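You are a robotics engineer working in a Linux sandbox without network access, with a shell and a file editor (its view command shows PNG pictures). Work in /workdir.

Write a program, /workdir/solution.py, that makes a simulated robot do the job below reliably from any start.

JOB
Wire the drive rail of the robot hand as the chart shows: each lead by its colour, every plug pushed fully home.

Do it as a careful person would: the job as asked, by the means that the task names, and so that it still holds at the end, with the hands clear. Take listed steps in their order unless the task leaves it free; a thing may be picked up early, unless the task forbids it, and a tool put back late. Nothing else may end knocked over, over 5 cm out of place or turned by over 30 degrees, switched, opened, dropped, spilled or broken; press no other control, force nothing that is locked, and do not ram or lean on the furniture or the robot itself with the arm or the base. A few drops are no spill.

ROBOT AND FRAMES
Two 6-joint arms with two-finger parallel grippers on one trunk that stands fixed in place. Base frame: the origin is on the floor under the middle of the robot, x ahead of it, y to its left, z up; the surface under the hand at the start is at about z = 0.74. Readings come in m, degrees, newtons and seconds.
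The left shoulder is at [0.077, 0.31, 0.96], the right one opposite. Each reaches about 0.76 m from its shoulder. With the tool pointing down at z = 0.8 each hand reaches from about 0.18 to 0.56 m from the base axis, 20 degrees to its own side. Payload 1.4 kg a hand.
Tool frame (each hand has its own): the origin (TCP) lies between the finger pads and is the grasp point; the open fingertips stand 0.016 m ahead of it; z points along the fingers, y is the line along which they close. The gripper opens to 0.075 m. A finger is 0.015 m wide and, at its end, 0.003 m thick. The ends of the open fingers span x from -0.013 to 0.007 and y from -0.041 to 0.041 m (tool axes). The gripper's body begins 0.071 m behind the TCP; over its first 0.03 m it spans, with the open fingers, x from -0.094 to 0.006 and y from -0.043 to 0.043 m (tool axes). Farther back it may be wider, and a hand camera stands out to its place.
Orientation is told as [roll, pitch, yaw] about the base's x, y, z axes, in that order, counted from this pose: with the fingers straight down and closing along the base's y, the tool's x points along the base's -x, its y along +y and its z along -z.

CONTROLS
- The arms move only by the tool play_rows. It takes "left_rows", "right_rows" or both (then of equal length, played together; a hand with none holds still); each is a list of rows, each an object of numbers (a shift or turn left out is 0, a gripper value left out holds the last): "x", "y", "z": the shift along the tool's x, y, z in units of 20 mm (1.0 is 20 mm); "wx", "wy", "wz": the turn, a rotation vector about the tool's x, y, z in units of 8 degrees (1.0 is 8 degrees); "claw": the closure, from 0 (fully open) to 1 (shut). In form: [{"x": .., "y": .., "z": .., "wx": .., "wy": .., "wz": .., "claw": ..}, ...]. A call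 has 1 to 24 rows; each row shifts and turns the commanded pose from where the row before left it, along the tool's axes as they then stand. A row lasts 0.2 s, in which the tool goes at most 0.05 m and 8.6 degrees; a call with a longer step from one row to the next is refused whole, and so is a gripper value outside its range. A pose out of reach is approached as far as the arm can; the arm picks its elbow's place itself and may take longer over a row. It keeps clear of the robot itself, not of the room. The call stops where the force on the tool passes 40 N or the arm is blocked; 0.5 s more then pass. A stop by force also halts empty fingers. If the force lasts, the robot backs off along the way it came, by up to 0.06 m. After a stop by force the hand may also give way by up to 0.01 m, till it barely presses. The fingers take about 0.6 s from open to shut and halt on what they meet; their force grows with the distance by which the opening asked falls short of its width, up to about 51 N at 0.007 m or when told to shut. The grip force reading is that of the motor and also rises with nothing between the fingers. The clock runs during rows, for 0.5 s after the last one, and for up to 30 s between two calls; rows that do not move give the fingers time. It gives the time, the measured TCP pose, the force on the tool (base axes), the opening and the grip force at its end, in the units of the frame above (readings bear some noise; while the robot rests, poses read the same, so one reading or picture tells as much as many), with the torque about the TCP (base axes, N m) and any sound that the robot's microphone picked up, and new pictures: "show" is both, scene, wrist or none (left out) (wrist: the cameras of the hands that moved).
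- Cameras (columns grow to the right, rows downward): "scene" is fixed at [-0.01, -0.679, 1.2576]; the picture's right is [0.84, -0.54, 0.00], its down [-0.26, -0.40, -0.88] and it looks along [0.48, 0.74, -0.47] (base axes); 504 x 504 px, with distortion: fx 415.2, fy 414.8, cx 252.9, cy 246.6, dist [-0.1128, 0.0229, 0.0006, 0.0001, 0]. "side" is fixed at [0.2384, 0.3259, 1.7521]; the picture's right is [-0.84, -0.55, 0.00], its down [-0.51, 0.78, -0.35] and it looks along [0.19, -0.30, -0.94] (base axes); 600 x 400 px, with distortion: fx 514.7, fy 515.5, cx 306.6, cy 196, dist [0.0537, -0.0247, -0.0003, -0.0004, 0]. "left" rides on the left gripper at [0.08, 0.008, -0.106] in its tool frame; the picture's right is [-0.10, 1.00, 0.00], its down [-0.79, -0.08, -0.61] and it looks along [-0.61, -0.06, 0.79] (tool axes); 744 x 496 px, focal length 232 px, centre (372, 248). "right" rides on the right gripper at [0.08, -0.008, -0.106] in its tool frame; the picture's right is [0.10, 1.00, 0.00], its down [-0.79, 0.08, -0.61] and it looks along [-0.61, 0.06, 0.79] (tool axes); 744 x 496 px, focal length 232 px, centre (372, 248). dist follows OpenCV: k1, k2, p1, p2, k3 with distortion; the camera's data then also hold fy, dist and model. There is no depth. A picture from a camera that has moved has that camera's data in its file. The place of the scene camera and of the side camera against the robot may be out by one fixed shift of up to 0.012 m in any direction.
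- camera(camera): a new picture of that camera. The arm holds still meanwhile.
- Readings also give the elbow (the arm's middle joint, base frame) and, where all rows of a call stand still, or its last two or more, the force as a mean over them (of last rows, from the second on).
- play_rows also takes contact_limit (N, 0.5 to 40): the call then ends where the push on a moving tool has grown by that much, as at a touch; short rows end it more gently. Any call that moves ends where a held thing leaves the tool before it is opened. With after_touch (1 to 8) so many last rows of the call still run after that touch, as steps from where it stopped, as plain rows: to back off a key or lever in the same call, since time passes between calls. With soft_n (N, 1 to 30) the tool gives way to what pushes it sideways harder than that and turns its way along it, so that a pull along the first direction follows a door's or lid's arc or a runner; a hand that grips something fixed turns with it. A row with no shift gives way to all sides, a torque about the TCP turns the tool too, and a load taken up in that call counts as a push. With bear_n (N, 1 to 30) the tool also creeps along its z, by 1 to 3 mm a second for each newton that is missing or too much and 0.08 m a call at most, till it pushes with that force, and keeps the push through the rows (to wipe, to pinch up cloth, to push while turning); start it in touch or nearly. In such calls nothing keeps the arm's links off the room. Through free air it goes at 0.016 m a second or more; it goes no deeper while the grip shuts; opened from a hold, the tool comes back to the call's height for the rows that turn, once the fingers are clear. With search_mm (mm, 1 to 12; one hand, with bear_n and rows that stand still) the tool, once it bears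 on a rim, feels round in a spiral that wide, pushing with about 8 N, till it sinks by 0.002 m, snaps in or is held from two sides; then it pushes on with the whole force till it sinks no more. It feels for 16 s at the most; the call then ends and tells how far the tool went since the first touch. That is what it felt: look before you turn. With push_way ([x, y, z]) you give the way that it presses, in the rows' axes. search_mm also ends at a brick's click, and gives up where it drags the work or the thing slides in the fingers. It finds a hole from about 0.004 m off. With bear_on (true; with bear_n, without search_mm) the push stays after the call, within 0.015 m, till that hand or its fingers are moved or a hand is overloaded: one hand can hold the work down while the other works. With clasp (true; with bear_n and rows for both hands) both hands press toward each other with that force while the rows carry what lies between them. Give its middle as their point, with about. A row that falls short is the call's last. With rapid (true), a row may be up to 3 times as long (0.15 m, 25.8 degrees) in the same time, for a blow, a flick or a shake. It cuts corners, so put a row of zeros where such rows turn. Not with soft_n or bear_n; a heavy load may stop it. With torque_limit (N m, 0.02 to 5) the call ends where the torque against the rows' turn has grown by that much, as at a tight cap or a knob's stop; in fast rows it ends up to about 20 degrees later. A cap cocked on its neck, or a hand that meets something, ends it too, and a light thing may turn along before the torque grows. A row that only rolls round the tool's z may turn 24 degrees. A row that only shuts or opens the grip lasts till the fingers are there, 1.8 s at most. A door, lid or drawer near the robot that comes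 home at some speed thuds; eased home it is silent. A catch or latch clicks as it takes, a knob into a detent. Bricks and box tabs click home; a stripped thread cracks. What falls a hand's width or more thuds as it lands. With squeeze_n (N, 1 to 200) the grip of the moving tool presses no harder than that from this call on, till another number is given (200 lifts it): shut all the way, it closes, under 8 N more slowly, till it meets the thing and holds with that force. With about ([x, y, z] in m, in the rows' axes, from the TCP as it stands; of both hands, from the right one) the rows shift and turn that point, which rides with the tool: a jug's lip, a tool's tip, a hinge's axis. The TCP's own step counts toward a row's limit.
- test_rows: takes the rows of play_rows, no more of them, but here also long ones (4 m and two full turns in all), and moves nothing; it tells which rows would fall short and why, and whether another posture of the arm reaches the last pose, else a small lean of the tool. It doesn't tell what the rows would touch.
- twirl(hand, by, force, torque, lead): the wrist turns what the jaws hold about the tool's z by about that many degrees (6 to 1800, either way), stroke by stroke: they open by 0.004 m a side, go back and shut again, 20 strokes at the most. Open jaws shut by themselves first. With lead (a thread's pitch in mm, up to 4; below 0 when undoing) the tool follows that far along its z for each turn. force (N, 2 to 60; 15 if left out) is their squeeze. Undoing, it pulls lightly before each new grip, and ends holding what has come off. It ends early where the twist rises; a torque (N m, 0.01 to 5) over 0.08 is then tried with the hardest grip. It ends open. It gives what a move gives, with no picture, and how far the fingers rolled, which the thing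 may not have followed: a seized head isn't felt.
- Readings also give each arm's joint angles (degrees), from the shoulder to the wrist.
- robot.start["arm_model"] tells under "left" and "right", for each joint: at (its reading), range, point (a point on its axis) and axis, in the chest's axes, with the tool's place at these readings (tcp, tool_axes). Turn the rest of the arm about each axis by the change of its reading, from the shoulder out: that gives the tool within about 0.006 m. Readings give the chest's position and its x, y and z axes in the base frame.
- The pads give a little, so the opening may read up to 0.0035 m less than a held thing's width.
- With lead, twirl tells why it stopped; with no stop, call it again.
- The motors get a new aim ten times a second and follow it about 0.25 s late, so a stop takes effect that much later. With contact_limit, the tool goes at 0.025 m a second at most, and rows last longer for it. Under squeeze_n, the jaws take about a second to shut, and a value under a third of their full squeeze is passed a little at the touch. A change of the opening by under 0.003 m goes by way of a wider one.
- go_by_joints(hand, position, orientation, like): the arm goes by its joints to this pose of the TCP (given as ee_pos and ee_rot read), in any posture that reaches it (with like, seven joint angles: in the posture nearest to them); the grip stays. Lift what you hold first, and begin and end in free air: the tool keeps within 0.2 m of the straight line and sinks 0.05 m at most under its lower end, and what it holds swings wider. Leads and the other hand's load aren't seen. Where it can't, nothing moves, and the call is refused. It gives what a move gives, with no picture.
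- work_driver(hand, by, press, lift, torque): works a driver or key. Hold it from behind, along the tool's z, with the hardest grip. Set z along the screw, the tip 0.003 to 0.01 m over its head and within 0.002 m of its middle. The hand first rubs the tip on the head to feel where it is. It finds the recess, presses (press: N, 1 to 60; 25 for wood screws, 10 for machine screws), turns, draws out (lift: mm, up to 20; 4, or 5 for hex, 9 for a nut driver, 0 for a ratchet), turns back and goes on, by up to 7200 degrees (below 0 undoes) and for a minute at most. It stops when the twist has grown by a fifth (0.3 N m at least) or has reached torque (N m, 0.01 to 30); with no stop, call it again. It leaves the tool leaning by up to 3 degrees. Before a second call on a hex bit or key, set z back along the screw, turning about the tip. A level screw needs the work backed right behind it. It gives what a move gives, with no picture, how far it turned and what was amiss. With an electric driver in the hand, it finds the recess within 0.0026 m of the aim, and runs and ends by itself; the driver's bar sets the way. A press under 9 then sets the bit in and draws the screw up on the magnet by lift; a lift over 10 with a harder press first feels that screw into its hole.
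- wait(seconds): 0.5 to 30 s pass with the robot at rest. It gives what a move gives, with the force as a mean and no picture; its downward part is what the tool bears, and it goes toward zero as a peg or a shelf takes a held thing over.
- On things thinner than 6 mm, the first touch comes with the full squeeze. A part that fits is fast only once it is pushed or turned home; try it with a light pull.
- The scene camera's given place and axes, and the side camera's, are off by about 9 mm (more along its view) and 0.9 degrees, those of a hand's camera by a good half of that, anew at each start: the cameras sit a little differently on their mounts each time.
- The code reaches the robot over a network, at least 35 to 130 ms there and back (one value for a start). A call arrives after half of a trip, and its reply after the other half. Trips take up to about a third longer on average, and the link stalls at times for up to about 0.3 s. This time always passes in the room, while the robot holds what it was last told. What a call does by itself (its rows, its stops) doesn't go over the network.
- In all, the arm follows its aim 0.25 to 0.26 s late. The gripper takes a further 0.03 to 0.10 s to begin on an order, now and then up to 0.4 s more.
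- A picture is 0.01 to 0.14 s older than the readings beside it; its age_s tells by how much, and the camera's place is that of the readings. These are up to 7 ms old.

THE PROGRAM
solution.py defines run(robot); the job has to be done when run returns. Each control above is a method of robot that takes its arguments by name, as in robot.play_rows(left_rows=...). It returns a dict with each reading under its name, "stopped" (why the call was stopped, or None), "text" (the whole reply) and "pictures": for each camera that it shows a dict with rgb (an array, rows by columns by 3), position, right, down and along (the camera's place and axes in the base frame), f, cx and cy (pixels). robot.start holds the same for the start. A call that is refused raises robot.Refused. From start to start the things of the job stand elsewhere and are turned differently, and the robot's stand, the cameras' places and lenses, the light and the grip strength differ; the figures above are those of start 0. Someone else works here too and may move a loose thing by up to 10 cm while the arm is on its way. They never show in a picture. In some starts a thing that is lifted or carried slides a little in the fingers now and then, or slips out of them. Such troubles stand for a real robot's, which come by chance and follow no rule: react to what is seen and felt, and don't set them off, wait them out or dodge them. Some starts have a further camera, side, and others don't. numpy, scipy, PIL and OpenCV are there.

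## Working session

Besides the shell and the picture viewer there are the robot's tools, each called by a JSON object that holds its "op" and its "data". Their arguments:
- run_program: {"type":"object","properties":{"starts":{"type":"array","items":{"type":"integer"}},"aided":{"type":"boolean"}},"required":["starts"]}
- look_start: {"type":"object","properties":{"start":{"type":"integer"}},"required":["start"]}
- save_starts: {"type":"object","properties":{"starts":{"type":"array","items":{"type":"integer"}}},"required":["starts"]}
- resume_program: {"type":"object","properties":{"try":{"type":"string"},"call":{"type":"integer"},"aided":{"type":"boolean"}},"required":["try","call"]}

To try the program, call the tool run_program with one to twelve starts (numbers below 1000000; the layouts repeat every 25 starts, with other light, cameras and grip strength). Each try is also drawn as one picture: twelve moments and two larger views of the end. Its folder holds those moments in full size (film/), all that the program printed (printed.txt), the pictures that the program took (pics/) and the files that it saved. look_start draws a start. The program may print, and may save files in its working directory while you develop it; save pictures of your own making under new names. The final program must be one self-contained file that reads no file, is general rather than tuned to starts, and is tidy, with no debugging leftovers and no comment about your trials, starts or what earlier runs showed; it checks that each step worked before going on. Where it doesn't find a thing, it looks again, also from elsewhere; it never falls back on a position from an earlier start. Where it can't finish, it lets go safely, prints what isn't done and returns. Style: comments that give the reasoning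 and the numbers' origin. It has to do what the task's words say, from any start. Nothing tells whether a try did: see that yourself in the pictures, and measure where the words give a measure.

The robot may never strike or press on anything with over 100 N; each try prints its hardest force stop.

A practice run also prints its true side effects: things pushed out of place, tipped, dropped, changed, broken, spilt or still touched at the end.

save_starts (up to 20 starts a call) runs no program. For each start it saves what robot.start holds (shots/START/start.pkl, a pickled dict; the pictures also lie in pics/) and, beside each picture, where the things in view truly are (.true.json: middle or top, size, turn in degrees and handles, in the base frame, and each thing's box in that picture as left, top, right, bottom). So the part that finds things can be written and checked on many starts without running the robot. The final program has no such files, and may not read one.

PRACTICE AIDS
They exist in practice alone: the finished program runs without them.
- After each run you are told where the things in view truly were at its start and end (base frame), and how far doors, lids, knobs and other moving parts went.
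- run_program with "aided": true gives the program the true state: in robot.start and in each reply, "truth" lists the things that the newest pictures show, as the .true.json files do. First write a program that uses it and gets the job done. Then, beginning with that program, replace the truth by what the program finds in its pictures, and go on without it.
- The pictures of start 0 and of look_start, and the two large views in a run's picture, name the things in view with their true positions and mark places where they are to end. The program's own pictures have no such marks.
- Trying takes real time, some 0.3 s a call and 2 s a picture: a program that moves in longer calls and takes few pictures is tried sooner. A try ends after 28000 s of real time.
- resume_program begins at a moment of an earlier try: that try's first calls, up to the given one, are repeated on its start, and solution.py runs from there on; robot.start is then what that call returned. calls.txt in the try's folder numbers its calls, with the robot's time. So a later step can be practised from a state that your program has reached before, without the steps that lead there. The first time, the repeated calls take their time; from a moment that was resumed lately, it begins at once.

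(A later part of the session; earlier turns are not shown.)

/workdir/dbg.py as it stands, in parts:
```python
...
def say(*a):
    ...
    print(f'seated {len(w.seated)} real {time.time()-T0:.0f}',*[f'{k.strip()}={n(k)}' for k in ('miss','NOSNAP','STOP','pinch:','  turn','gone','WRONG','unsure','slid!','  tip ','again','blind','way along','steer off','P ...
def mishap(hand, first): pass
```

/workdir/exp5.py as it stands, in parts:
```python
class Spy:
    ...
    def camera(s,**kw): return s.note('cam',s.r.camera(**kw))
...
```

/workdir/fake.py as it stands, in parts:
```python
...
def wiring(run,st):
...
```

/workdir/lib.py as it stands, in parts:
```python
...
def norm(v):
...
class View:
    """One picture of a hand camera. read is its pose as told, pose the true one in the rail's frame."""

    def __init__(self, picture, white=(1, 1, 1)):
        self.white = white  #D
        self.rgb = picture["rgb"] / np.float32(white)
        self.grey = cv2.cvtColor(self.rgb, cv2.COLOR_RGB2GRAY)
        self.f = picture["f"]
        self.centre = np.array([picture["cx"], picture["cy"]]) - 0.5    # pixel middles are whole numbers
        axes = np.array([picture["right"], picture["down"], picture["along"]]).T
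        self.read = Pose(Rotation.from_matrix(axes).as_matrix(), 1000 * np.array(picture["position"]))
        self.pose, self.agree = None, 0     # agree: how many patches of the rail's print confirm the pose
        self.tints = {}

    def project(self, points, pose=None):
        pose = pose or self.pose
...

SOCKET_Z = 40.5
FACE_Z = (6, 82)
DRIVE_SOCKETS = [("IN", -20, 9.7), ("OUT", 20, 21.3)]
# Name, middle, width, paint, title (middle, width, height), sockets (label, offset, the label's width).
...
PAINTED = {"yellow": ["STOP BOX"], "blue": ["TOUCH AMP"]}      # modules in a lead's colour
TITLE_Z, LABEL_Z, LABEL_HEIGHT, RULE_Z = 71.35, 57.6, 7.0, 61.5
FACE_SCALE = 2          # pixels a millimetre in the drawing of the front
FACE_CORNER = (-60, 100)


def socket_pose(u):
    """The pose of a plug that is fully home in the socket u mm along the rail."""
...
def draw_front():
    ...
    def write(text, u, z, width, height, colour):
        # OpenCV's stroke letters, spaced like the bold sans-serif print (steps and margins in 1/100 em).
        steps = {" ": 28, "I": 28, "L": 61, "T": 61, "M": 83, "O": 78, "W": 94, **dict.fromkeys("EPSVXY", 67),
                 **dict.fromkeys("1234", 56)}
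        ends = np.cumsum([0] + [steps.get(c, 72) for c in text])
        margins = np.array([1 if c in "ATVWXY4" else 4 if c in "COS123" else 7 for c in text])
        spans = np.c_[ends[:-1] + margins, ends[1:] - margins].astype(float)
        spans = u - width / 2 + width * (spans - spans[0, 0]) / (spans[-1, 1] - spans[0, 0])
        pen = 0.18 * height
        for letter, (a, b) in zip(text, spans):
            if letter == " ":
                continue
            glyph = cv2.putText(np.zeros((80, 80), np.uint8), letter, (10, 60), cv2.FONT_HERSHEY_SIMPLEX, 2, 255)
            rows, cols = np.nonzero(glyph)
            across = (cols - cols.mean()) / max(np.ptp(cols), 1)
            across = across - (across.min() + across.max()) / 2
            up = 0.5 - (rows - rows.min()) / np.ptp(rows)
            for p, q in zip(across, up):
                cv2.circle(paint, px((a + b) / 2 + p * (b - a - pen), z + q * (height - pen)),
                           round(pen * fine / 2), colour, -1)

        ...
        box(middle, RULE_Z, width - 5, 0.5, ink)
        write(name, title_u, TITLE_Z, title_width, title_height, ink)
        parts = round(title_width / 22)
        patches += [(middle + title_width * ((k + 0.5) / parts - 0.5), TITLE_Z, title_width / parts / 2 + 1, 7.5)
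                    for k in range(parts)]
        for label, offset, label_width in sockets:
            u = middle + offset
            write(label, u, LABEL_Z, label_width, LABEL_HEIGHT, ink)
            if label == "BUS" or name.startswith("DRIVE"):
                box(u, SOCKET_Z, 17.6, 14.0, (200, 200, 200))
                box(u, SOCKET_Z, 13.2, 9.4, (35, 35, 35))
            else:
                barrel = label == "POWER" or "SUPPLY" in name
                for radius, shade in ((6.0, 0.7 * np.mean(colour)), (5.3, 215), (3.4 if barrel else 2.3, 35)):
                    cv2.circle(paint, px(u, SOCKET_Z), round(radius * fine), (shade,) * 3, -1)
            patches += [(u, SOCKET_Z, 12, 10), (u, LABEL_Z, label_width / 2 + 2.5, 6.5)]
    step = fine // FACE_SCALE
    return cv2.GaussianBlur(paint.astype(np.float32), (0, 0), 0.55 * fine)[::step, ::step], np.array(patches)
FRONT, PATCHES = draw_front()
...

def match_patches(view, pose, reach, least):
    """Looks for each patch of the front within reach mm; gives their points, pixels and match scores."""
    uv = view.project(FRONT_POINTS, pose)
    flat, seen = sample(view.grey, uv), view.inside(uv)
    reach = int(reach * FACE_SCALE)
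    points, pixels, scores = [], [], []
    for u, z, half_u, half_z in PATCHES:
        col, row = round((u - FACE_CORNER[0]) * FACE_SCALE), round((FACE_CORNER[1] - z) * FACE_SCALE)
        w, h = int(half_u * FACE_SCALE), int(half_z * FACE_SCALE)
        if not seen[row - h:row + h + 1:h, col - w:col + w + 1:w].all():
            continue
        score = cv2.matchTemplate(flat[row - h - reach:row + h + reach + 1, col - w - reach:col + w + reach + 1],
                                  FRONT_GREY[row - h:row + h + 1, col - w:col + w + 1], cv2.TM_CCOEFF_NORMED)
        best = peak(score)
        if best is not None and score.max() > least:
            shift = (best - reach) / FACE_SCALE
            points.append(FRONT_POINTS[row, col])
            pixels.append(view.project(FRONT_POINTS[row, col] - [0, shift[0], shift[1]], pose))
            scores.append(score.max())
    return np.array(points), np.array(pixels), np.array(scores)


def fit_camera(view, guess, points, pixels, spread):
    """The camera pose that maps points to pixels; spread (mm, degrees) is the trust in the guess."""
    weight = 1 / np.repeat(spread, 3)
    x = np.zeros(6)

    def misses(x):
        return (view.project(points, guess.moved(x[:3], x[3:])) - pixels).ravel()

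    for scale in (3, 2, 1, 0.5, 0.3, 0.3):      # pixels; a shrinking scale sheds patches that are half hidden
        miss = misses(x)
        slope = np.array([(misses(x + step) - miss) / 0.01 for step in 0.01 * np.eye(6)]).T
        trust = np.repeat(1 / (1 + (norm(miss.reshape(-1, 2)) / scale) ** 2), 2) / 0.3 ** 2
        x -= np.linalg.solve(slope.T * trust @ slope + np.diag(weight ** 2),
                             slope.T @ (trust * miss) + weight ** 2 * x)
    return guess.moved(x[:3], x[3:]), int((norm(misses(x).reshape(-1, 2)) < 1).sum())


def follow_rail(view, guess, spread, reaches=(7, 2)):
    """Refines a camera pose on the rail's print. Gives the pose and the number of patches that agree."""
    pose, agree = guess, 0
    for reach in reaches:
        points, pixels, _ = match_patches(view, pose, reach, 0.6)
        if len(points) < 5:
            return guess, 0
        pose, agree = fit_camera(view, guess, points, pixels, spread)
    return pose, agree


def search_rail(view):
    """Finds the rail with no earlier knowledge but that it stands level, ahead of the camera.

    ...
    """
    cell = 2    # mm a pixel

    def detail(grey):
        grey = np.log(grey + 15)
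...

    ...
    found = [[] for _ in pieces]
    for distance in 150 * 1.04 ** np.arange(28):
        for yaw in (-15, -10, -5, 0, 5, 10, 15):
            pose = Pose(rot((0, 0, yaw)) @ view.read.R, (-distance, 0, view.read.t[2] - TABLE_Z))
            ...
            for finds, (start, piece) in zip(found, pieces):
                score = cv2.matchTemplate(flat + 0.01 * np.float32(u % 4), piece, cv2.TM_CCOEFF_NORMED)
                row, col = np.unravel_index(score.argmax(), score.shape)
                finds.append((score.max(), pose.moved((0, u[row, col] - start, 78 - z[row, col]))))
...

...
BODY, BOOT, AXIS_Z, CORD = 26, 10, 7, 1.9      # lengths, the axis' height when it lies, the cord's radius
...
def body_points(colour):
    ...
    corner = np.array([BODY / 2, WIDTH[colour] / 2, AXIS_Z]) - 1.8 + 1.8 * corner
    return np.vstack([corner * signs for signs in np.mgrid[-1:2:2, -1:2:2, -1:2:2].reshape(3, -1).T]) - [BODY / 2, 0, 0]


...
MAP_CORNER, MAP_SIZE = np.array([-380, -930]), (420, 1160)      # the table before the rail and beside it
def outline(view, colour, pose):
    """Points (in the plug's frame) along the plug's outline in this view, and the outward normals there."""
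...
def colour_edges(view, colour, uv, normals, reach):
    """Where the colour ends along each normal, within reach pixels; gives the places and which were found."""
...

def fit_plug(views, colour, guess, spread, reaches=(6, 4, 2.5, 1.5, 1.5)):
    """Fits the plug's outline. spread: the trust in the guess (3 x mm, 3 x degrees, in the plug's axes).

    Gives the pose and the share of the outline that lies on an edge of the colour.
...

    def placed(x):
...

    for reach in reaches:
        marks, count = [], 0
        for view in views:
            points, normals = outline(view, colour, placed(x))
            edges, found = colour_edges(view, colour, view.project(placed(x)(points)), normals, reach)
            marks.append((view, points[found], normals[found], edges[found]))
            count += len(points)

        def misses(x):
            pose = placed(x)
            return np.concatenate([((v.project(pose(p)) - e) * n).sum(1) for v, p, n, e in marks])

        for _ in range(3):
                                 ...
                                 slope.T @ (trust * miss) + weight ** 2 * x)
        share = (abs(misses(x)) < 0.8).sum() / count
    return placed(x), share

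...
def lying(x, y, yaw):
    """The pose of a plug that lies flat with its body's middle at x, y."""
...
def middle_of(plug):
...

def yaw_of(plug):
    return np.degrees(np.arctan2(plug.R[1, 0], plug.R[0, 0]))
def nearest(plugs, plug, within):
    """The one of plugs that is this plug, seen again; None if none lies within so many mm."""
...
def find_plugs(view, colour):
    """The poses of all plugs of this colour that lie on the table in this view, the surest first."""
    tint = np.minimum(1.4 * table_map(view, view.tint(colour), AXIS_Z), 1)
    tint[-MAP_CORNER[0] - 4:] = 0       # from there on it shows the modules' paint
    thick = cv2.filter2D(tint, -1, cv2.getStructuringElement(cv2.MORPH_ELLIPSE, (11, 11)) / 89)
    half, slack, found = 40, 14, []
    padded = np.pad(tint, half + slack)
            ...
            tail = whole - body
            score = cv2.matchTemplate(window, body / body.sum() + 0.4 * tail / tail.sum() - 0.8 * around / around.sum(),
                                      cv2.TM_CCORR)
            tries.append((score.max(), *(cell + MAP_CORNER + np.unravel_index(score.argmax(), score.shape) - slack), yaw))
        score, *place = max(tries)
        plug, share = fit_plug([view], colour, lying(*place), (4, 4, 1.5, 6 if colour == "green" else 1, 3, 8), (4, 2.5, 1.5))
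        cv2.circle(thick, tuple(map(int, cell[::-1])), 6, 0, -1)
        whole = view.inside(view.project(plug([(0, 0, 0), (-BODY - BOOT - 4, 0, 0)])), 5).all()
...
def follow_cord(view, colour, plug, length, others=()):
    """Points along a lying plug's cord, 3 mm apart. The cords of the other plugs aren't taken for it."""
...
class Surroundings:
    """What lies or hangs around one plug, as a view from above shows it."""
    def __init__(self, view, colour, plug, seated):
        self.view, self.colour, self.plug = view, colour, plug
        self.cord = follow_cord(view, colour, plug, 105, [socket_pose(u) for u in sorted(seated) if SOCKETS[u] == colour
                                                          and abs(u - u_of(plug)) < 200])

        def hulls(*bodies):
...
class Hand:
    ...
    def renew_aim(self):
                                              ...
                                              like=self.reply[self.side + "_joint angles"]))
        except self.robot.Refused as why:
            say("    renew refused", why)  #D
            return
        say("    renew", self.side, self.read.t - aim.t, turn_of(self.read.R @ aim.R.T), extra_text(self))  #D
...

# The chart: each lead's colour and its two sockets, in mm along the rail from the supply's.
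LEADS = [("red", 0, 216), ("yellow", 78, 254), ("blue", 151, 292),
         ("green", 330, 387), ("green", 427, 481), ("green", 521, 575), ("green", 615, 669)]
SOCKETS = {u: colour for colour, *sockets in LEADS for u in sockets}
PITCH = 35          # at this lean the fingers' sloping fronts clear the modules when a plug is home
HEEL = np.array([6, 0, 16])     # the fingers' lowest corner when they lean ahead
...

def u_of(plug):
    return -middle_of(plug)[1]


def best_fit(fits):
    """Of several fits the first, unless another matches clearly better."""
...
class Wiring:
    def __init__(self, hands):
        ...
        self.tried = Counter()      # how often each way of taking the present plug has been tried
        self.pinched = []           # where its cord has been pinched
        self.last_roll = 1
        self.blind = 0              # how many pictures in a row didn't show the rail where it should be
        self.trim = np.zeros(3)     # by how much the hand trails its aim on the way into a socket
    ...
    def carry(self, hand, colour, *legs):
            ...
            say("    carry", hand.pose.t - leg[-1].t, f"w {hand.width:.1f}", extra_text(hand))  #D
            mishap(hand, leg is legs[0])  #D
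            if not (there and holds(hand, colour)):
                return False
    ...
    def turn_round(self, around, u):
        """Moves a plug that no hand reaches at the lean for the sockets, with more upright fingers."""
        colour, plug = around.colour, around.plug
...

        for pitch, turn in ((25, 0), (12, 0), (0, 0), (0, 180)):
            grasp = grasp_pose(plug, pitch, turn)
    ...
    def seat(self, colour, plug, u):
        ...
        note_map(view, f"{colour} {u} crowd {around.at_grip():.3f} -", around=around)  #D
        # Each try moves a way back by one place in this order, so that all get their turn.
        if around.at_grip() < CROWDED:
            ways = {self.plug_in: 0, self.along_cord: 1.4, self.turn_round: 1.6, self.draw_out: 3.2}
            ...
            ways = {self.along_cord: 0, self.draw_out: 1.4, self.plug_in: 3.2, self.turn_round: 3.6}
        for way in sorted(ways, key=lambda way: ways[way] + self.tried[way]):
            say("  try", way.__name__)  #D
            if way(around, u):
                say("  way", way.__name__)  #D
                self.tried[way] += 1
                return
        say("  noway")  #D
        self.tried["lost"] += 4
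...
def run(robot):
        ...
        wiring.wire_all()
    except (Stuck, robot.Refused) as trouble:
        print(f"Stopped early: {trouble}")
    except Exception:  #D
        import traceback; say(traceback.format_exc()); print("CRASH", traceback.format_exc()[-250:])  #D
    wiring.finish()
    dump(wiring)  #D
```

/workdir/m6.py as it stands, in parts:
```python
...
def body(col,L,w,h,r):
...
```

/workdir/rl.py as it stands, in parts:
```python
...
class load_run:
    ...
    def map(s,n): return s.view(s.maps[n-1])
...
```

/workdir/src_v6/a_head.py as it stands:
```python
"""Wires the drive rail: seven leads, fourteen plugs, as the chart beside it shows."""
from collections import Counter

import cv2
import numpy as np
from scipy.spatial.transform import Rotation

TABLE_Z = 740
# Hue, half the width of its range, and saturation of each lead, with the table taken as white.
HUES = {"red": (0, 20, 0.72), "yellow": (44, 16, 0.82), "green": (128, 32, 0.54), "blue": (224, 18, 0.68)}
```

```bash
cd /workdir; rm -rf src_v9; cp -r src src_v9; cat > edit10.py <<'E'
import re
def edit(name, *pairs):
    s=open('src/'+name).read()
    for a,b in pairs:
        assert s.count(a)==1,(name,s.count(a),a)
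        s=s.replace(a,b)
    open('src/'+name,'w').write(s)

open('src/a_head.py','w').write('''"""Wires the drive rail of the robot hand: seven leads, fourteen plugs, as the chart beside the rail shows.

A socket takes a plug from about 1 mm off, but the arms' readings are off by several mm and degrees. So all
is measured with the hand cameras against the print on the rail's front:

1. Both hands look at the rail from several places. That finds it and gives each arm's errors.
2. Views from above show the loose plugs and their cords, and which lead is best wired next.
3. A plug is gripped with the fingers leaning ahead, carried over the cords and pushed in till its latch snaps.
   One that lies under a cord or out of reach is first drawn out or turned round.
4. Last, each plug's gap to its module is measured, and what stands out is pushed again.

Lengths are in mm and angles in degrees. The rail's frame has its origin on the table under the supply's
socket, x into the rail's front, y to the left and z up; u = -y is the distance along the rail.
Sizes and colours of the rail, the plugs and the fingers were measured in the hand cameras' pictures.
"""
from collections import Counter

import cv2
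import numpy as np
from scipy.spatial.transform import Rotation

# The chart: each lead's colour and the u of its two sockets. Supply, stop box and touch amplifier go to the
# controller's POWER, STOP and TOUCH; the bus runs from its BUS to drive 1 and on from each OUT to the next IN.
LEADS = [("red", 0, 216), ("yellow", 78, 254), ("blue", 151, 292),
         ("green", 330, 387), ("green", 427, 481), ("green", 521, 575), ("green", 615, 669)]
SOCKETS = {u: colour for colour, *sockets in LEADS for u in sockets}
# Hue, half the width of its range, and saturation of each lead, with the table taken as white.
HUES = {"red": (0, 20, 0.72), "yellow": (44, 16, 0.82), "green": (128, 32, 0.54), "blue": (224, 18, 0.68)}
TABLE_Z = 740       # in the base frame, as the task gives it

''')

edit('b_geom.py',
('''    """One picture of a hand camera. read is its pose as told, pose the true one in the rail's frame."""''',
 '''    """One picture of a hand camera. read is its pose as told, pose the true one in the rail's frame."""'''),
('''        self.tints = {}

''','''        self.fingers = None                 # the mask of what the gripper hides
        self.plugs = {}                     # for each colour the loose plugs that it shows
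        self.tints = {}

'''))

edit('c_rail.py',
('SOCKET_Z = 40.5\nFACE_Z = (6, 82)\n','SOCKET_Z = 40.5\nFACE_Z = (6, 82)        # the modules\' lower and upper edge\n'),
('TITLE_Z, LABEL_Z, LABEL_HEIGHT, RULE_Z = 71.35, 57.6, 7.0, 61.5\n','TITLE_Z, LABEL_Z, LABEL_HEIGHT, RULE_Z = 71.35, 57.6, 7.0, 61.5     # the rule is the line under a title\n'),
('FACE_CORNER = (-60, 100)\n','FACE_CORNER = (-60, 100)        # u and z of the drawing\'s top left; it is 820 by 110 mm\n'),
('''            across = (cols - cols.mean()) / max(np.ptp(cols), 1)
            across = across - (across.min() + across.max()) / 2
''','''            across = (cols - (cols.min() + cols.max()) / 2) / max(np.ptp(cols), 1)
'''),
('''            if label == "BUS" or name.startswith("DRIVE"):
''','''            if label == "BUS" or name.startswith("DRIVE"):      # a socket is a bright rim round a dark hole
'''),
('''def match_patches(view, pose, reach, least):
    """Looks for each patch of the front within reach mm; gives their points, pixels and match scores."""''',
'''def match_patches(view, pose, reach):
    """Looks for each patch of the front within reach mm; gives the points and pixels of those found."""'''),
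('    points, pixels, scores = [], [], []\n','    points, pixels = [], []\n'),
('score.max() > least:','score.max() > 0.6:'),
('''            scores.append(score.max())
    return np.array(points), np.array(pixels), np.array(scores)''','''    return np.array(points), np.array(pixels)'''),
('points, pixels, _ = match_patches(view, pose, reach, 0.6)','points, pixels = match_patches(view, pose, reach)'),
('''    """The camera pose that maps points to pixels; spread (mm, degrees) is the trust in the guess."""''',
'''    """The camera pose that maps points to pixels, and how many it maps to within a pixel.

    spread (mm, degrees) is how far off the guess may be; a patch is found to about 0.3 pixels.
    """'''),
('''    for distance in 150 * 1.04 ** np.arange(28):
''','''    for distance in 150 * 1.04 ** np.arange(28):        # up to 430 mm, so finely that a piece fits to its ends
'''),
('''                score = cv2.matchTemplate(flat + 0.01 * np.float32(u % 4), piece, cv2.TM_CCOEFF_NORMED)
''','''                # Faint stripes keep the blank outside of the picture from matching.
                score = cv2.matchTemplate(flat + 0.01 * np.float32(u % 4), piece, cv2.TM_CCOEFF_NORMED)
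'''))

edit('d_plug.py',
('''    return np.vstack([corner * signs for signs in np.mgrid[-1:2:2, -1:2:2, -1:2:2].reshape(3, -1).T]) - [BODY / 2, 0, 0]
''','''    mirrors = np.mgrid[-1:2:2, -1:2:2, -1:2:2].reshape(3, -1).T
    return np.vstack([corner * signs for signs in mirrors]) - [BODY / 2, 0, 0]
'''),
('''def fit_plug(views, colour, guess, spread, reaches=(6, 4, 2.5, 1.5, 1.5)):
    """Fits the plug's outline. spread: the trust in the guess (3 x mm, 3 x degrees, in the plug's axes).
''','''def fit_plug(view, colour, guess, spread, reaches=(6, 4, 2.5, 1.5, 1.5)):
    """Fits the plug's outline. spread: how far off the guess may be (3 x mm, 3 x degrees, in the plug's axes).
'''),
('''        marks, count = [], 0
        for view in views:
            points, normals = outline(view, colour, placed(x))
            edges, found = colour_edges(view, colour, view.project(placed(x)(points)), normals, reach)
            marks.append((view, points[found], normals[found], edges[found]))
            count += len(points)

        def misses(x):
            pose = placed(x)
            return np.concatenate([((v.project(pose(p)) - e) * n).sum(1) for v, p, n, e in marks])
''','''        points, normals = outline(view, colour, placed(x))
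        edges, found = colour_edges(view, colour, view.project(placed(x)(points)), normals, reach)

        def misses(x):
            return ((view.project(placed(x)(points)) - edges) * normals).sum(1)[found]
'''),
('.sum() / count\n','.sum() / len(points)\n'),
('''def yaw_of(plug):''','''def u_of(plug):
    return -middle_of(plug)[1]


def yaw_of(plug):'''),
('''    """The poses of all plugs of this colour that lie on the table in this view, the surest first."""
''','''    """The poses of all plugs of this colour that lie on the table in this view, the surest first.

    A body fills a disc of 11 mm and a cord doesn't. At each such place the plug's shape is tried all round.
    """
'''),
('''            score = cv2.matchTemplate(window, body / body.sum() + 0.4 * tail / tail.sum() - 0.8 * around / around.sum(),
                                      cv2.TM_CCORR)
            tries.append((score.max(), *(cell + MAP_CORNER + np.unravel_index(score.argmax(), score.shape) - slack), yaw))
''','''            shape = body / body.sum() + 0.4 * tail / tail.sum() - 0.8 * around / around.sum()    # 1.4 at best
            score = cv2.matchTemplate(window, shape, cv2.TM_CCORR)
            middle = cell + MAP_CORNER + np.unravel_index(score.argmax(), score.shape) - slack
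            tries.append((score.max(), *middle, yaw))
'''),
('''        plug, share = fit_plug([view], colour, lying(*place), (4, 4, 1.5, 6 if colour == "green" else 1, 3, 8), (4, 2.5, 1.5))
''','''        roll = 6 if colour == "green" else 1
        plug, share = fit_plug(view, colour, lying(*place), (4, 4, 1.5, roll, 3, 8), (4, 2.5, 1.5))
'''))

edit('e_cord.py',
('''        self.cord = follow_cord(view, colour, plug, 105, [socket_pose(u) for u in sorted(seated) if SOCKETS[u] == colour
                                                          and abs(u - u_of(plug)) < 200])
''','''        alike = [socket_pose(u) for u in sorted(seated) if SOCKETS[u] == colour and abs(u - u_of(plug)) < 200]
        self.cord = follow_cord(view, colour, plug, 105, alike)
'''))

edit('f_hand.py',
('''        except self.robot.Refused as why:
            say("    renew refused", why)  #D
''','''        except self.robot.Refused:      # the guess has to do till the next move
            say("    renew refused")  #D
'''))

edit('g_job.py',
('''# The chart: each lead's colour and its two sockets, in mm along the rail from the supply's.
LEADS = [("red", 0, 216), ("yellow", 78, 254), ("blue", 151, 292),
         ("green", 330, 387), ("green", 427, 481), ("green", 521, 575), ("green", 615, 669)]
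SOCKETS = {u: colour for colour, *sockets in LEADS for u in sockets}
''',''),
('''def u_of(plug):
    return -middle_of(plug)[1]


''',''),
('''            mishap(hand, leg is legs[0])  #D
''',''),
('''        """Moves a plug that no hand reaches at the lean for the sockets, with more upright fingers."""''',
 '''        """Moves a plug that no hand can take straight to its socket, at whatever lean a hand reaches it."""'''),
('((25, 0), (12, 0), (0, 0), (0, 180)):','((25, 0), (12, 0), (35, 0), (0, 0), (42, 0), (0, 180)):'),
('''        self.pinched = []           # where its cord has been pinched
        self.last_roll = 1
''','''        self.last_try = None, []    # the way that was tried last, and where the plug lay then
        self.pinched = []           # where its cord has been pinched
        self.last_roll = 1          # which way a plug on its side was rolled last
'''),
('''        # Each try moves a way back by one place in this order, so that all get their turn.
''','''        # Each try moves a way back by one place in this order, so that all get their turn. One that has just
        # left the plug where it was would do so again, and comes last.
'''),
('''        for way in sorted(ways, key=lambda way: ways[way] + self.tried[way]):
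''','''        if nearest(self.last_try[1], plug, 5):
            ways[self.last_try[0]] = np.inf
        for way in sorted(ways, key=lambda way: ways[way] + self.tried[way]):
'''),
('''                self.tried[way] += 1
''','''                self.tried[way] += 1
                self.last_try = way, [plug]
'''),
('''    except (Stuck, robot.Refused) as trouble:
        print(f"Stopped early: {trouble}")
    except Exception:  #D
        import traceback; say(traceback.format_exc()); print("CRASH", traceback.format_exc()[-250:])  #D
''','''    except Exception as trouble:    # whatever it is, the hands still have to let go and stand clear
        print(f"Stopped early: {trouble}")
        import traceback; say(traceback.format_exc()); print("CRASH", traceback.format_exc()[-250:])  #D
'''))
for f in ('src/g_job.py','src/d_plug.py','dbg.py'):
    s=open(f).read(); open(f,'w').write(s.replace('fit_plug([view],','fit_plug(view,').replace('def mishap(hand, first): pass\n',''))
E
cp lib.py lib_v9.py; python edit10.py && ./build.sh dbg.py && python undef.py solution.py; grep -n "fit_plug(\[" src/*.py dbg.py
cat > m63.py <<'E'
from fake import *
import lib_v9 as old
print('front same',np.abs(old.FRONT-FRONT).max())
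w,V=wiring(24,137); w.seated={151,292,254}
for n in (12,20,104):
    v=V.map(n)
    for c in HUES:
        a,b=find_plugs(v,c),old.find_plugs(v,c); print(c,len(a),len(b),max([norm(p.t-q.t) for p,q in zip(a,b)],default=0),end='; ')
    print(follow_rail(v,v.pose,(2,.4))[1],old.follow_rail(v,v.pose,(2,.4))[1])
w.pick=lambda hand,*a,**k:print('   pick',hand.side,a[2:])
for n in (12,14,16,18,20):
    v=V.map(n); a=Surroundings(v,'yellow',v.plugs['yellow'][0],w.seated); print(n,w.turn_round(a,78))
E
python m63.py
```

```text
undefined {}
front same 0.0
red 2 2 0.0; yellow 1 1 0.0; green 3 3 0.0; blue 0 0 0; 35 35
red 2 2 0.0; yellow 1 1 0.0; green 5 5 0.0; blue 0 0 0; 39 39
red 0 0 0; yellow 1 1 0.0; green 0 0 0; blue 0 0 0; 36 36
  turn 35 0 to [ -80.  -137.9    7. ] 20
   pick right (35, 0)
12 True
  turn 35 0 to [ -80.  -197.8    7. ] 20
   pick right (35, 0)
14 True
  turn 25 0 to [-120.  -154.9    7. ] 30
   pick right (25, 0)
16 True
  turn 12 0 to [ -70.  -190.5    7. ] 20
   pick left (12, 0)
18 True
  turn 12 0 to [ -70.  -196.2    7. ] 20
   pick left (12, 0)
20 True
```

```bash
cd /workdir; python - <<'E'
s=open('src/g_job.py').read()
a='''        # Each try moves a way back by one place in this order, so that all get their turn. One that has just
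        # left the plug where it was would do so again, and comes last.
'''
b='''        # Each try moves a way back by one place in this order, so that all get their turn.
'''
assert a in s; s=s.replace(a,b)
a='''        if nearest(self.last_try[1], plug, 5):
            ways[self.last_try[0]] = np.inf
'''
b='''        last_way, last_place = self.last_try
        if nearest(last_place, plug, 5) and last_way != self.draw_out:      # only a pinch differs each time
            ways[last_way] = np.inf     # it left the plug where it was, and would do so again
'''
assert a in s; s=s.replace(a,b)
open('src/g_job.py','w').write(s)
E
./build.sh dbg.py && python undef.py solution.py; cp solution.py sol_v10.py
cat > final.sh <<'E'
#!/bin/bash
# the tidy program: the sources without the lines tagged #D
cd /workdir; cat src/*.py | grep -v '#D$' > final.py; python undef.py final.py; python -m py_compile final.py; awk 'length>120{print FILENAME": "FNR" long"}' final.py; wc -l final.py
E
chmod +x final.sh; ./final.sh; for r in 20 21 22 23 24; do echo -n "$r: "; for d in runs/0${r}_start*; do s=${d##*start}; echo -n "$s($((s%25))) "; done; echo; done
```

```text
undefined {}
undefined {}
1765 final.py
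20: 32(7) 34(9) 35(10) 37(12) 42(17) 73(23) 
21: 33(8) 40(15) 47(22) 74(24) 87(12) 92(17) 
22: 25(0) 26(1) 27(2) 28(3) 29(4) 30(5) 
23: 112(12) 31(6) 36(11) 39(14) 45(20) 46(21) 68(18) 
24: 137(12) 50(0) 54(4) 56(6) 65(15) 71(21) 99(24) 
```

{"op": "run_program", "data": {"starts": [57,59,60,98,63,66,69,162]}}

```text
start 57: the program ran to its end; ended at 1002 s after 516 calls; force stops 0; side effects: none; picture: runs/025_start57/film.png
truly, at the start (base frame, m): red lead middle [0.291, 0.351, 0.743]; red plug middle [0.404, 0.365, 0.747], turned -87.0 degrees; red plug middle [0.388, 0.33, 0.747], turned -87.0 degrees; yellow lead middle [0.349, 0.26, 0.743]; yellow plug middle [0.452, 0.263, 0.747], turned -97.0 degrees; yellow plug middle [0.443, 0.217, 0.747], turned -103.0 degrees; blue lead middle [0.363, 0.143, 0.743]; blue plug middle [0.466, 0.145, 0.747], turned -97.0 degrees; blue plug middle [0.448, 0.107, 0.747], turned -98.0 degrees; green lead middle [0.387, 0.05, 0.743]; green plug middle [0.472, 0.044, 0.747], turned -109.0 degrees; green plug middle [0.461, -0.003, 0.747], turned -112.0 degrees; green lead middle [0.364, -0.051, 0.743]; green plug middle [0.452, -0.062, 0.747], turned -113.0 degrees; green plug middle [0.433, -0.106, 0.747], turned -113.0 degrees; green lead middle [0.374, -0.242, 0.743]
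truly, at the end (base frame, m): red lead middle [0.442, 0.277, 0.763]; red plug middle [0.532, 0.385, 0.78], turned -90.0 degrees; red plug middle [0.532, 0.169, 0.78], turned -91.0 degrees; yellow lead middle [0.446, 0.222, 0.76]; yellow plug middle [0.534, 0.307, 0.78], turned -90.0 degrees; yellow plug middle [0.534, 0.131, 0.78], turned -90.0 degrees; blue lead middle [0.444, 0.164, 0.767]; blue plug middle [0.534, 0.234, 0.78], turned -90.0 degrees; blue plug middle [0.534, 0.094, 0.78], turned -91.0 degrees; green lead middle [0.449, 0.027, 0.77]; green plug middle [0.533, 0.055, 0.78], turned -90.0 degrees; green plug middle [0.533, -0.002, 0.78], turned -90.0 degrees; green lead middle [0.449, -0.069, 0.771]; green plug middle [0.533, -0.042, 0.78], turned -90.0 degrees; green plug middle [0.533, -0.096, 0.78], turned -90.0 degrees; green lead middle [0.449, -0.163, 0.771]
seated 14 real 2164 way along=1

start 59: the program ran to its end; ended at 1083 s after 618 calls; force stops 1, the hardest at 40 N; side effects: none; picture: runs/025_start59/film.png
truly, at the start (base frame, m): red lead middle [0.26, 0.19, 0.744]; red plug middle [0.342, 0.262, 0.747], turned -61.0 degrees; red plug middle [0.365, 0.221, 0.747], turned -62.0 degrees; yellow lead middle [0.338, 0.173, 0.743]; yellow plug middle [0.442, 0.176, 0.747], turned -102.0 degrees; yellow plug middle [0.431, 0.129, 0.747], turned -102.0 degrees; blue lead middle [0.328, 0.081, 0.743]; blue plug middle [0.426, 0.09, 0.747], turned -99.0 degrees; blue plug middle [0.419, 0.043, 0.747], turned -99.0 degrees; green lead middle [0.286, -0.064, 0.743]; green plug middle [0.374, -0.058, 0.747], turned -102.0 degrees; green plug middle [0.364, -0.105, 0.747], turned -102.0 degrees; green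 lead middle [0.324, -0.194, 0.743]; green plug middle [0.407, -0.18, 0.747], turned -89.0 degrees; green plug middle [0.408, -0.228, 0.747], turned -89.0 degrees; green lead middle [0.239, -0.274, 0.744]
truly, at the end (base frame, m): red lead middle [0.393, 0.176, 0.762]; red plug middle [0.482, 0.285, 0.78], turned -89.0 degrees; red plug middle [0.482, 0.069, 0.78], turned -90.0 degrees; yellow lead middle [0.395, 0.118, 0.762]; yellow plug middle [0.484, 0.207, 0.78], turned -89.0 degrees; yellow plug middle [0.484, 0.031, 0.78], turned -90.0 degrees; blue lead middle [0.398, 0.06, 0.76]; blue plug middle [0.484, 0.134, 0.78], turned -90.0 degrees; blue plug middle [0.484, -0.007, 0.78], turned -90.0 degrees; green lead middle [0.399, -0.074, 0.771]; green plug middle [0.483, -0.045, 0.781], turned -90.0 degrees; green plug middle [0.483, -0.102, 0.78], turned -90.0 degrees; green lead middle [0.4, -0.158, 0.771]; green plug middle [0.483, -0.142, 0.78], turned -90.0 degrees; green plug middle [0.483, -0.196, 0.781], turned -90.0 degrees; green lead middle [0.4, -0.269, 0.769]
seated 14 real 2297 STOP=1 turn=1 way along=2

start 60: the program ran to its end; ended at 1077 s after 569 calls; force stops 0; side effects: none; picture: runs/025_start60/film.png
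truly, at the start (base frame, m): red lead middle [0.277, 0.375, 0.742]; red plug middle [0.386, 0.379, 0.747], turned -100.0 degrees; red plug middle [0.376, 0.331, 0.747], turned -102.0 degrees; yellow lead middle [0.377, 0.314, 0.743]; yellow plug middle [0.481, 0.316, 0.747], turned -102.0 degrees; yellow plug middle [0.471, 0.269, 0.747], turned -102.0 degrees; blue lead middle [0.391, 0.094, 0.743]; blue plug middle [0.492, 0.109, 0.747], turned -95.0 degrees; blue plug middle [0.481, 0.061, 0.747], turned -92.0 degrees; green lead middle [0.331, 0.106, 0.745]; green plug middle [0.413, 0.138, 0.747], turned -85.0 degrees; green plug middle [0.419, 0.09, 0.747], turned -85.0 degrees; green lead middle [0.408, -0.099, 0.743]; green plug middle [0.464, -0.031, 0.747], turned -55.0 degrees; green plug middle [0.491, -0.07, 0.747], turned -55.0 degrees; green lead middle [0.342, -0.167, 0.743]
truly, at the end (base frame, m): red lead middle [0.442, 0.276, 0.762]; red plug middle [0.532, 0.385, 0.78], turned -89.0 degrees; red plug middle [0.532, 0.169, 0.78], turned -90.0 degrees; yellow lead middle [0.445, 0.219, 0.761]; yellow plug middle [0.534, 0.307, 0.78], turned -90.0 degrees; yellow plug middle [0.534, 0.131, 0.78], turned -90.0 degrees; blue lead middle [0.445, 0.164, 0.766]; blue plug middle [0.534, 0.234, 0.78], turned -90.0 degrees; blue plug middle [0.534, 0.093, 0.78], turned -90.0 degrees; green lead middle [0.449, 0.026, 0.771]; green plug middle [0.533, 0.055, 0.781], turned -90.0 degrees; green plug middle [0.533, -0.002, 0.78], turned -90.0 degrees; green lead middle [0.449, -0.069, 0.77]; green plug middle [0.533, -0.042, 0.78], turned -90.0 degrees; green plug middle [0.533, -0.096, 0.78], turned -90.0 degrees; green lead middle [0.449, -0.163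, 0.77]
seated 14 real 2289 pinch:=1 way along=2

start 98: the program ran to its end; ended at 1388 s after 899 calls; force stops 1, the hardest at 40 N; side effects: none; picture: runs/025_start98/film.png
truly, at the start (base frame, m): red lead middle [0.299, 0.268, 0.743]; red plug middle [0.407, 0.26, 0.747], turned -107.0 degrees; red plug middle [0.393, 0.214, 0.747], turned -107.0 degrees; yellow lead middle [0.301, 0.106, 0.743]; yellow plug middle [0.405, 0.112, 0.747], turned -100.0 degrees; yellow plug middle [0.397, 0.065, 0.747], turned -100.0 degrees; blue lead middle [0.334, -0.088, 0.744]; blue plug middle [0.42, -0.04, 0.747], turned -75.0 degrees; blue plug middle [0.432, -0.086, 0.747], turned -75.0 degrees; green lead middle [0.282, -0.133, 0.743]; green plug middle [0.361, -0.093, 0.747], turned -78.0 degrees; green plug middle [0.37, -0.141, 0.747], turned -79.0 degrees; green lead middle [0.275, -0.23, 0.743]; green plug middle [0.362, -0.214, 0.747], turned -95.0 degrees; green plug middle [0.357, -0.262, 0.747], turned -95.0 degrees; green lead middle [0.259, -0.368, 0.743]
truly, at the end (base frame, m): red lead middle [0.392, 0.127, 0.763]; red plug middle [0.482, 0.235, 0.78], turned -90.0 degrees; red plug middle [0.482, 0.019, 0.78], turned -91.0 degrees; yellow lead middle [0.395, 0.07, 0.762]; yellow plug middle [0.484, 0.157, 0.78], turned -90.0 degrees; yellow plug middle [0.484, -0.019, 0.78], turned -91.0 degrees; blue lead middle [0.394, 0.014, 0.766]; blue plug middle [0.484, 0.084, 0.78], turned -90.0 degrees; blue plug middle [0.484, -0.057, 0.78], turned -90.0 degrees; green lead middle [0.399, -0.124, 0.77]; green plug middle [0.483, -0.095, 0.78], turned -90.0 degrees; green plug middle [0.483, -0.152, 0.78], turned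 -90.0 degrees; green lead middle [0.399, -0.22, 0.77]; green plug middle [0.483, -0.192, 0.78], turned -89.0 degrees; green plug middle [0.483, -0.246, 0.78], turned -90.0 degrees; green lead middle [0.399, -0.313, 0.771]
seated 14 real 2720 STOP=5 turn=3 way along=2

start 63: the program ran to its end; ended at 1132 s after 613 calls; force stops 0; side effects: none; picture: runs/025_start63/film.png
truly, at the start (base frame, m): red lead middle [0.289, 0.21, 0.745]; red plug middle [0.341, 0.303, 0.747], turned 156.0 degrees; red plug middle [0.37, 0.268, 0.748], turned 115.0 degrees; yellow lead middle [0.315, 0.242, 0.745]; yellow plug middle [0.415, 0.214, 0.747], turned -120.0 degrees; yellow plug middle [0.391, 0.173, 0.747], turned -118.0 degrees; blue lead middle [0.354, 0.099, 0.743]; blue plug middle [0.451, 0.113, 0.747], turned -96.0 degrees; blue plug middle [0.446, 0.065, 0.747], turned -96.0 degrees; green lead middle [0.274, 0.024, 0.743]; green plug middle [0.362, 0.026, 0.747], turned -105.0 degrees; green plug middle [0.35, -0.02, 0.747], turned -105.0 degrees; green lead middle [0.309, -0.139, 0.743]; green plug middle [0.393, -0.113, 0.747], turned -89.0 degrees; green plug middle [0.394, -0.161, 0.747], turned -88.0 degrees; green lead middle [0.287, -0.221, 0.743]
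truly, at the end (base frame, m): red lead middle [0.4, 0.229, 0.773]; red plug middle [0.481, 0.335, 0.781], turned 91.0 degrees; red plug middle [0.481, 0.12, 0.78], turned 90.0 degrees; yellow lead middle [0.395, 0.168, 0.761]; yellow plug middle [0.484, 0.257, 0.78], turned -90.0 degrees; yellow plug middle [0.484, 0.081, 0.78], turned -90.0 degrees; blue lead middle [0.396, 0.113, 0.762]; blue plug middle [0.484, 0.184, 0.78], turned -90.0 degrees; blue plug middle [0.484, 0.043, 0.78], turned -90.0 degrees; green lead middle [0.399, -0.024, 0.77]; green plug middle [0.483, 0.005, 0.78], turned -90.0 degrees; green plug middle [0.483, -0.052, 0.78], turned -90.0 degrees; green lead middle [0.399, -0.119, 0.77]; green plug middle [0.484, -0.092, 0.78], turned -90.0 degrees; green plug middle [0.483, -0.146, 0.781], turned -90.0 degrees; green lead middle [0.399, -0.213, 0.771]
seated 14 real 2350 turn=2 way along=1

start 66: the program ran to its end; ended at 1078 s after 574 calls; force stops 0; side effects: none; picture: runs/025_start66/film.png
truly, at the start (base frame, m): red lead middle [0.381, 0.412, 0.743]; red plug middle [0.487, 0.439, 0.747], turned -89.0 degrees; red plug middle [0.488, 0.391, 0.747], turned -89.0 degrees; yellow lead middle [0.327, 0.316, 0.743]; yellow plug middle [0.43, 0.326, 0.747], turned -98.0 degrees; yellow plug middle [0.423, 0.278, 0.747], turned -98.0 degrees; blue lead middle [0.384, 0.146, 0.743]; blue plug middle [0.445, 0.218, 0.747], turned -60.0 degrees; blue plug middle [0.481, 0.18, 0.747], turned -58.0 degrees; green lead middle [0.382, 0.117, 0.747]; green plug middle [0.468, 0.083, 0.747], turned -126.0 degrees; green plug middle [0.436, 0.053, 0.747], turned -119.0 degrees; green lead middle [0.408,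 -0.029, 0.743]; green plug middle [0.496, -0.016, 0.747], turned -98.0 degrees; green plug middle [0.489, -0.064, 0.747], turned -98.0 degrees; green lead middle [0.364, -0.146, 0.743]
truly, at the end (base frame, m): red lead middle [0.442, 0.328, 0.763]; red plug middle [0.532, 0.435, 0.78], turned -90.0 degrees; red plug middle [0.532, 0.219, 0.78], turned -91.0 degrees; yellow lead middle [0.445, 0.268, 0.761]; yellow plug middle [0.534, 0.357, 0.78], turned -89.0 degrees; yellow plug middle [0.534, 0.181, 0.78], turned -91.0 degrees; blue lead middle [0.446, 0.213, 0.762]; blue plug middle [0.534, 0.284, 0.78], turned -90.0 degrees; blue plug middle [0.534, 0.143, 0.78], turned -90.0 degrees; green lead middle [0.449, 0.077, 0.77]; green plug middle [0.533, 0.105, 0.78], turned -90.0 degrees; green plug middle [0.533, 0.048, 0.78], turned -90.0 degrees; green lead middle [0.449, -0.019, 0.771]; green plug middle [0.533, 0.008, 0.78], turned -90.0 degrees; green plug middle [0.533, -0.046, 0.781], turned -90.0 degrees; green lead middle [0.449, -0.113, 0.771]
seated 14 real 2272 miss=2 pinch:=1

start 69: the program ran to its end; ended at 1279 s after 658 calls; force stops 0; side effects: none; picture: runs/025_start69/film.png
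truly, at the start (base frame, m): red lead middle [0.278, 0.206, 0.743]; red plug middle [0.371, 0.266, 0.748], turned -69.0 degrees; red plug middle [0.384, 0.221, 0.747], turned -66.0 degrees; yellow lead middle [0.368, 0.22, 0.743]; yellow plug middle [0.471, 0.218, 0.747], turned -104.0 degrees; yellow plug middle [0.46, 0.172, 0.747], turned -104.0 degrees; blue lead middle [0.401, -0.044, 0.744]; blue plug middle [0.477, 0.027, 0.747], turned -58.0 degrees; blue plug middle [0.489, -0.016, 0.747], turned -56.0 degrees; green lead middle [0.396, -0.106, 0.745]; green plug middle [0.475, -0.076, 0.747], turned -88.0 degrees; green plug middle [0.486, -0.116, 0.747], turned -83.0 degrees; green lead middle [0.344, -0.197, 0.743]; green plug middle [0.416, -0.145, 0.747], turned -70.0 degrees; green plug middle [0.432, -0.19, 0.747], turned -70.0 degrees; green lead middle [0.308, -0.309, 0.743]
truly, at the end (base frame, m): red lead middle [0.443, 0.177, 0.762]; red plug middle [0.532, 0.285, 0.78], turned -90.0 degrees; red plug middle [0.532, 0.069, 0.78], turned -90.0 degrees; yellow lead middle [0.445, 0.118, 0.762]; yellow plug middle [0.534, 0.207, 0.78], turned -90.0 degrees; yellow plug middle [0.534, 0.031, 0.78], turned -90.0 degrees; blue lead middle [0.447, 0.053, 0.762]; blue plug middle [0.534, 0.134, 0.78], turned -90.0 degrees; blue plug middle [0.534, -0.007, 0.78], turned -90.0 degrees; green lead middle [0.458, -0.047, 0.771]; green plug middle [0.533, -0.045, 0.78], turned -90.0 degrees; green plug middle [0.533, -0.102, 0.78], turned -90.0 degrees; green lead middle [0.449, -0.169, 0.771]; green plug middle [0.533, -0.142, 0.78], turned -90.0 degrees; green plug middle [0.534, -0.196, 0.78], turned -90.0 degrees; green lead middle [0.449,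 -0.264, 0.772]
seated 14 real 2522 miss=1 NOSNAP=1 way along=2

start 162: the program ran to its end; ended at 1374 s after 772 calls; force stops 0; side effects: none; picture: runs/025_start162/film.png
truly, at the start (base frame, m): red lead middle [0.381, 0.311, 0.743]; red plug middle [0.486, 0.282, 0.747], turned -118.0 degrees; red plug middle [0.463, 0.239, 0.747], turned -118.0 degrees; yellow lead middle [0.371, 0.112, 0.744]; yellow plug middle [0.443, 0.188, 0.747], turned -56.0 degrees; yellow plug middle [0.465, 0.152, 0.747], turned -55.0 degrees; blue lead middle [0.341, 0.046, 0.744]; blue plug middle [0.436, 0.058, 0.747], turned -98.0 degrees; blue plug middle [0.437, 0.012, 0.747], turned -95.0 degrees; green lead middle [0.408, -0.053, 0.743]; green plug middle [0.497, -0.054, 0.747], turned -106.0 degrees; green plug middle [0.483, -0.1, 0.747], turned -106.0 degrees; green lead middle [0.307, -0.181, 0.746]; green plug middle [0.389, -0.138, 0.747], turned -75.0 degrees; green plug middle [0.389, -0.177, 0.747], turned -70.0 degrees; green lead middle [0.331, -0.239, 0.745]
truly, at the end (base frame, m): red lead middle [0.443, 0.178, 0.762]; red plug middle [0.532, 0.285, 0.78], turned -90.0 degrees; red plug middle [0.532, 0.069, 0.78], turned -91.0 degrees; yellow lead middle [0.46, 0.121, 0.776]; yellow plug middle [0.534, 0.207, 0.78], turned 90.0 degrees; yellow plug middle [0.534, 0.031, 0.78], turned 89.0 degrees; blue lead middle [0.447, 0.064, 0.758]; blue plug middle [0.534, 0.134, 0.78], turned -90.0 degrees; blue plug middle [0.534, -0.007, 0.78], turned -90.0 degrees; green lead middle [0.449, -0.074, 0.771]; green plug middle [0.533, -0.045, 0.78], turned -90.0 degrees; green plug middle [0.533, -0.102, 0.781], turned -90.0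 degrees; green lead middle [0.452, -0.186, 0.773]; green plug middle [0.533, -0.142, 0.781], turned -89.0 degrees; green plug middle [0.533, -0.196, 0.781], turned -90.0 degrees; green lead middle [0.451, -0.252, 0.77]
seated 14 real 2782 pinch:=7 turn=2 steer off=1
```

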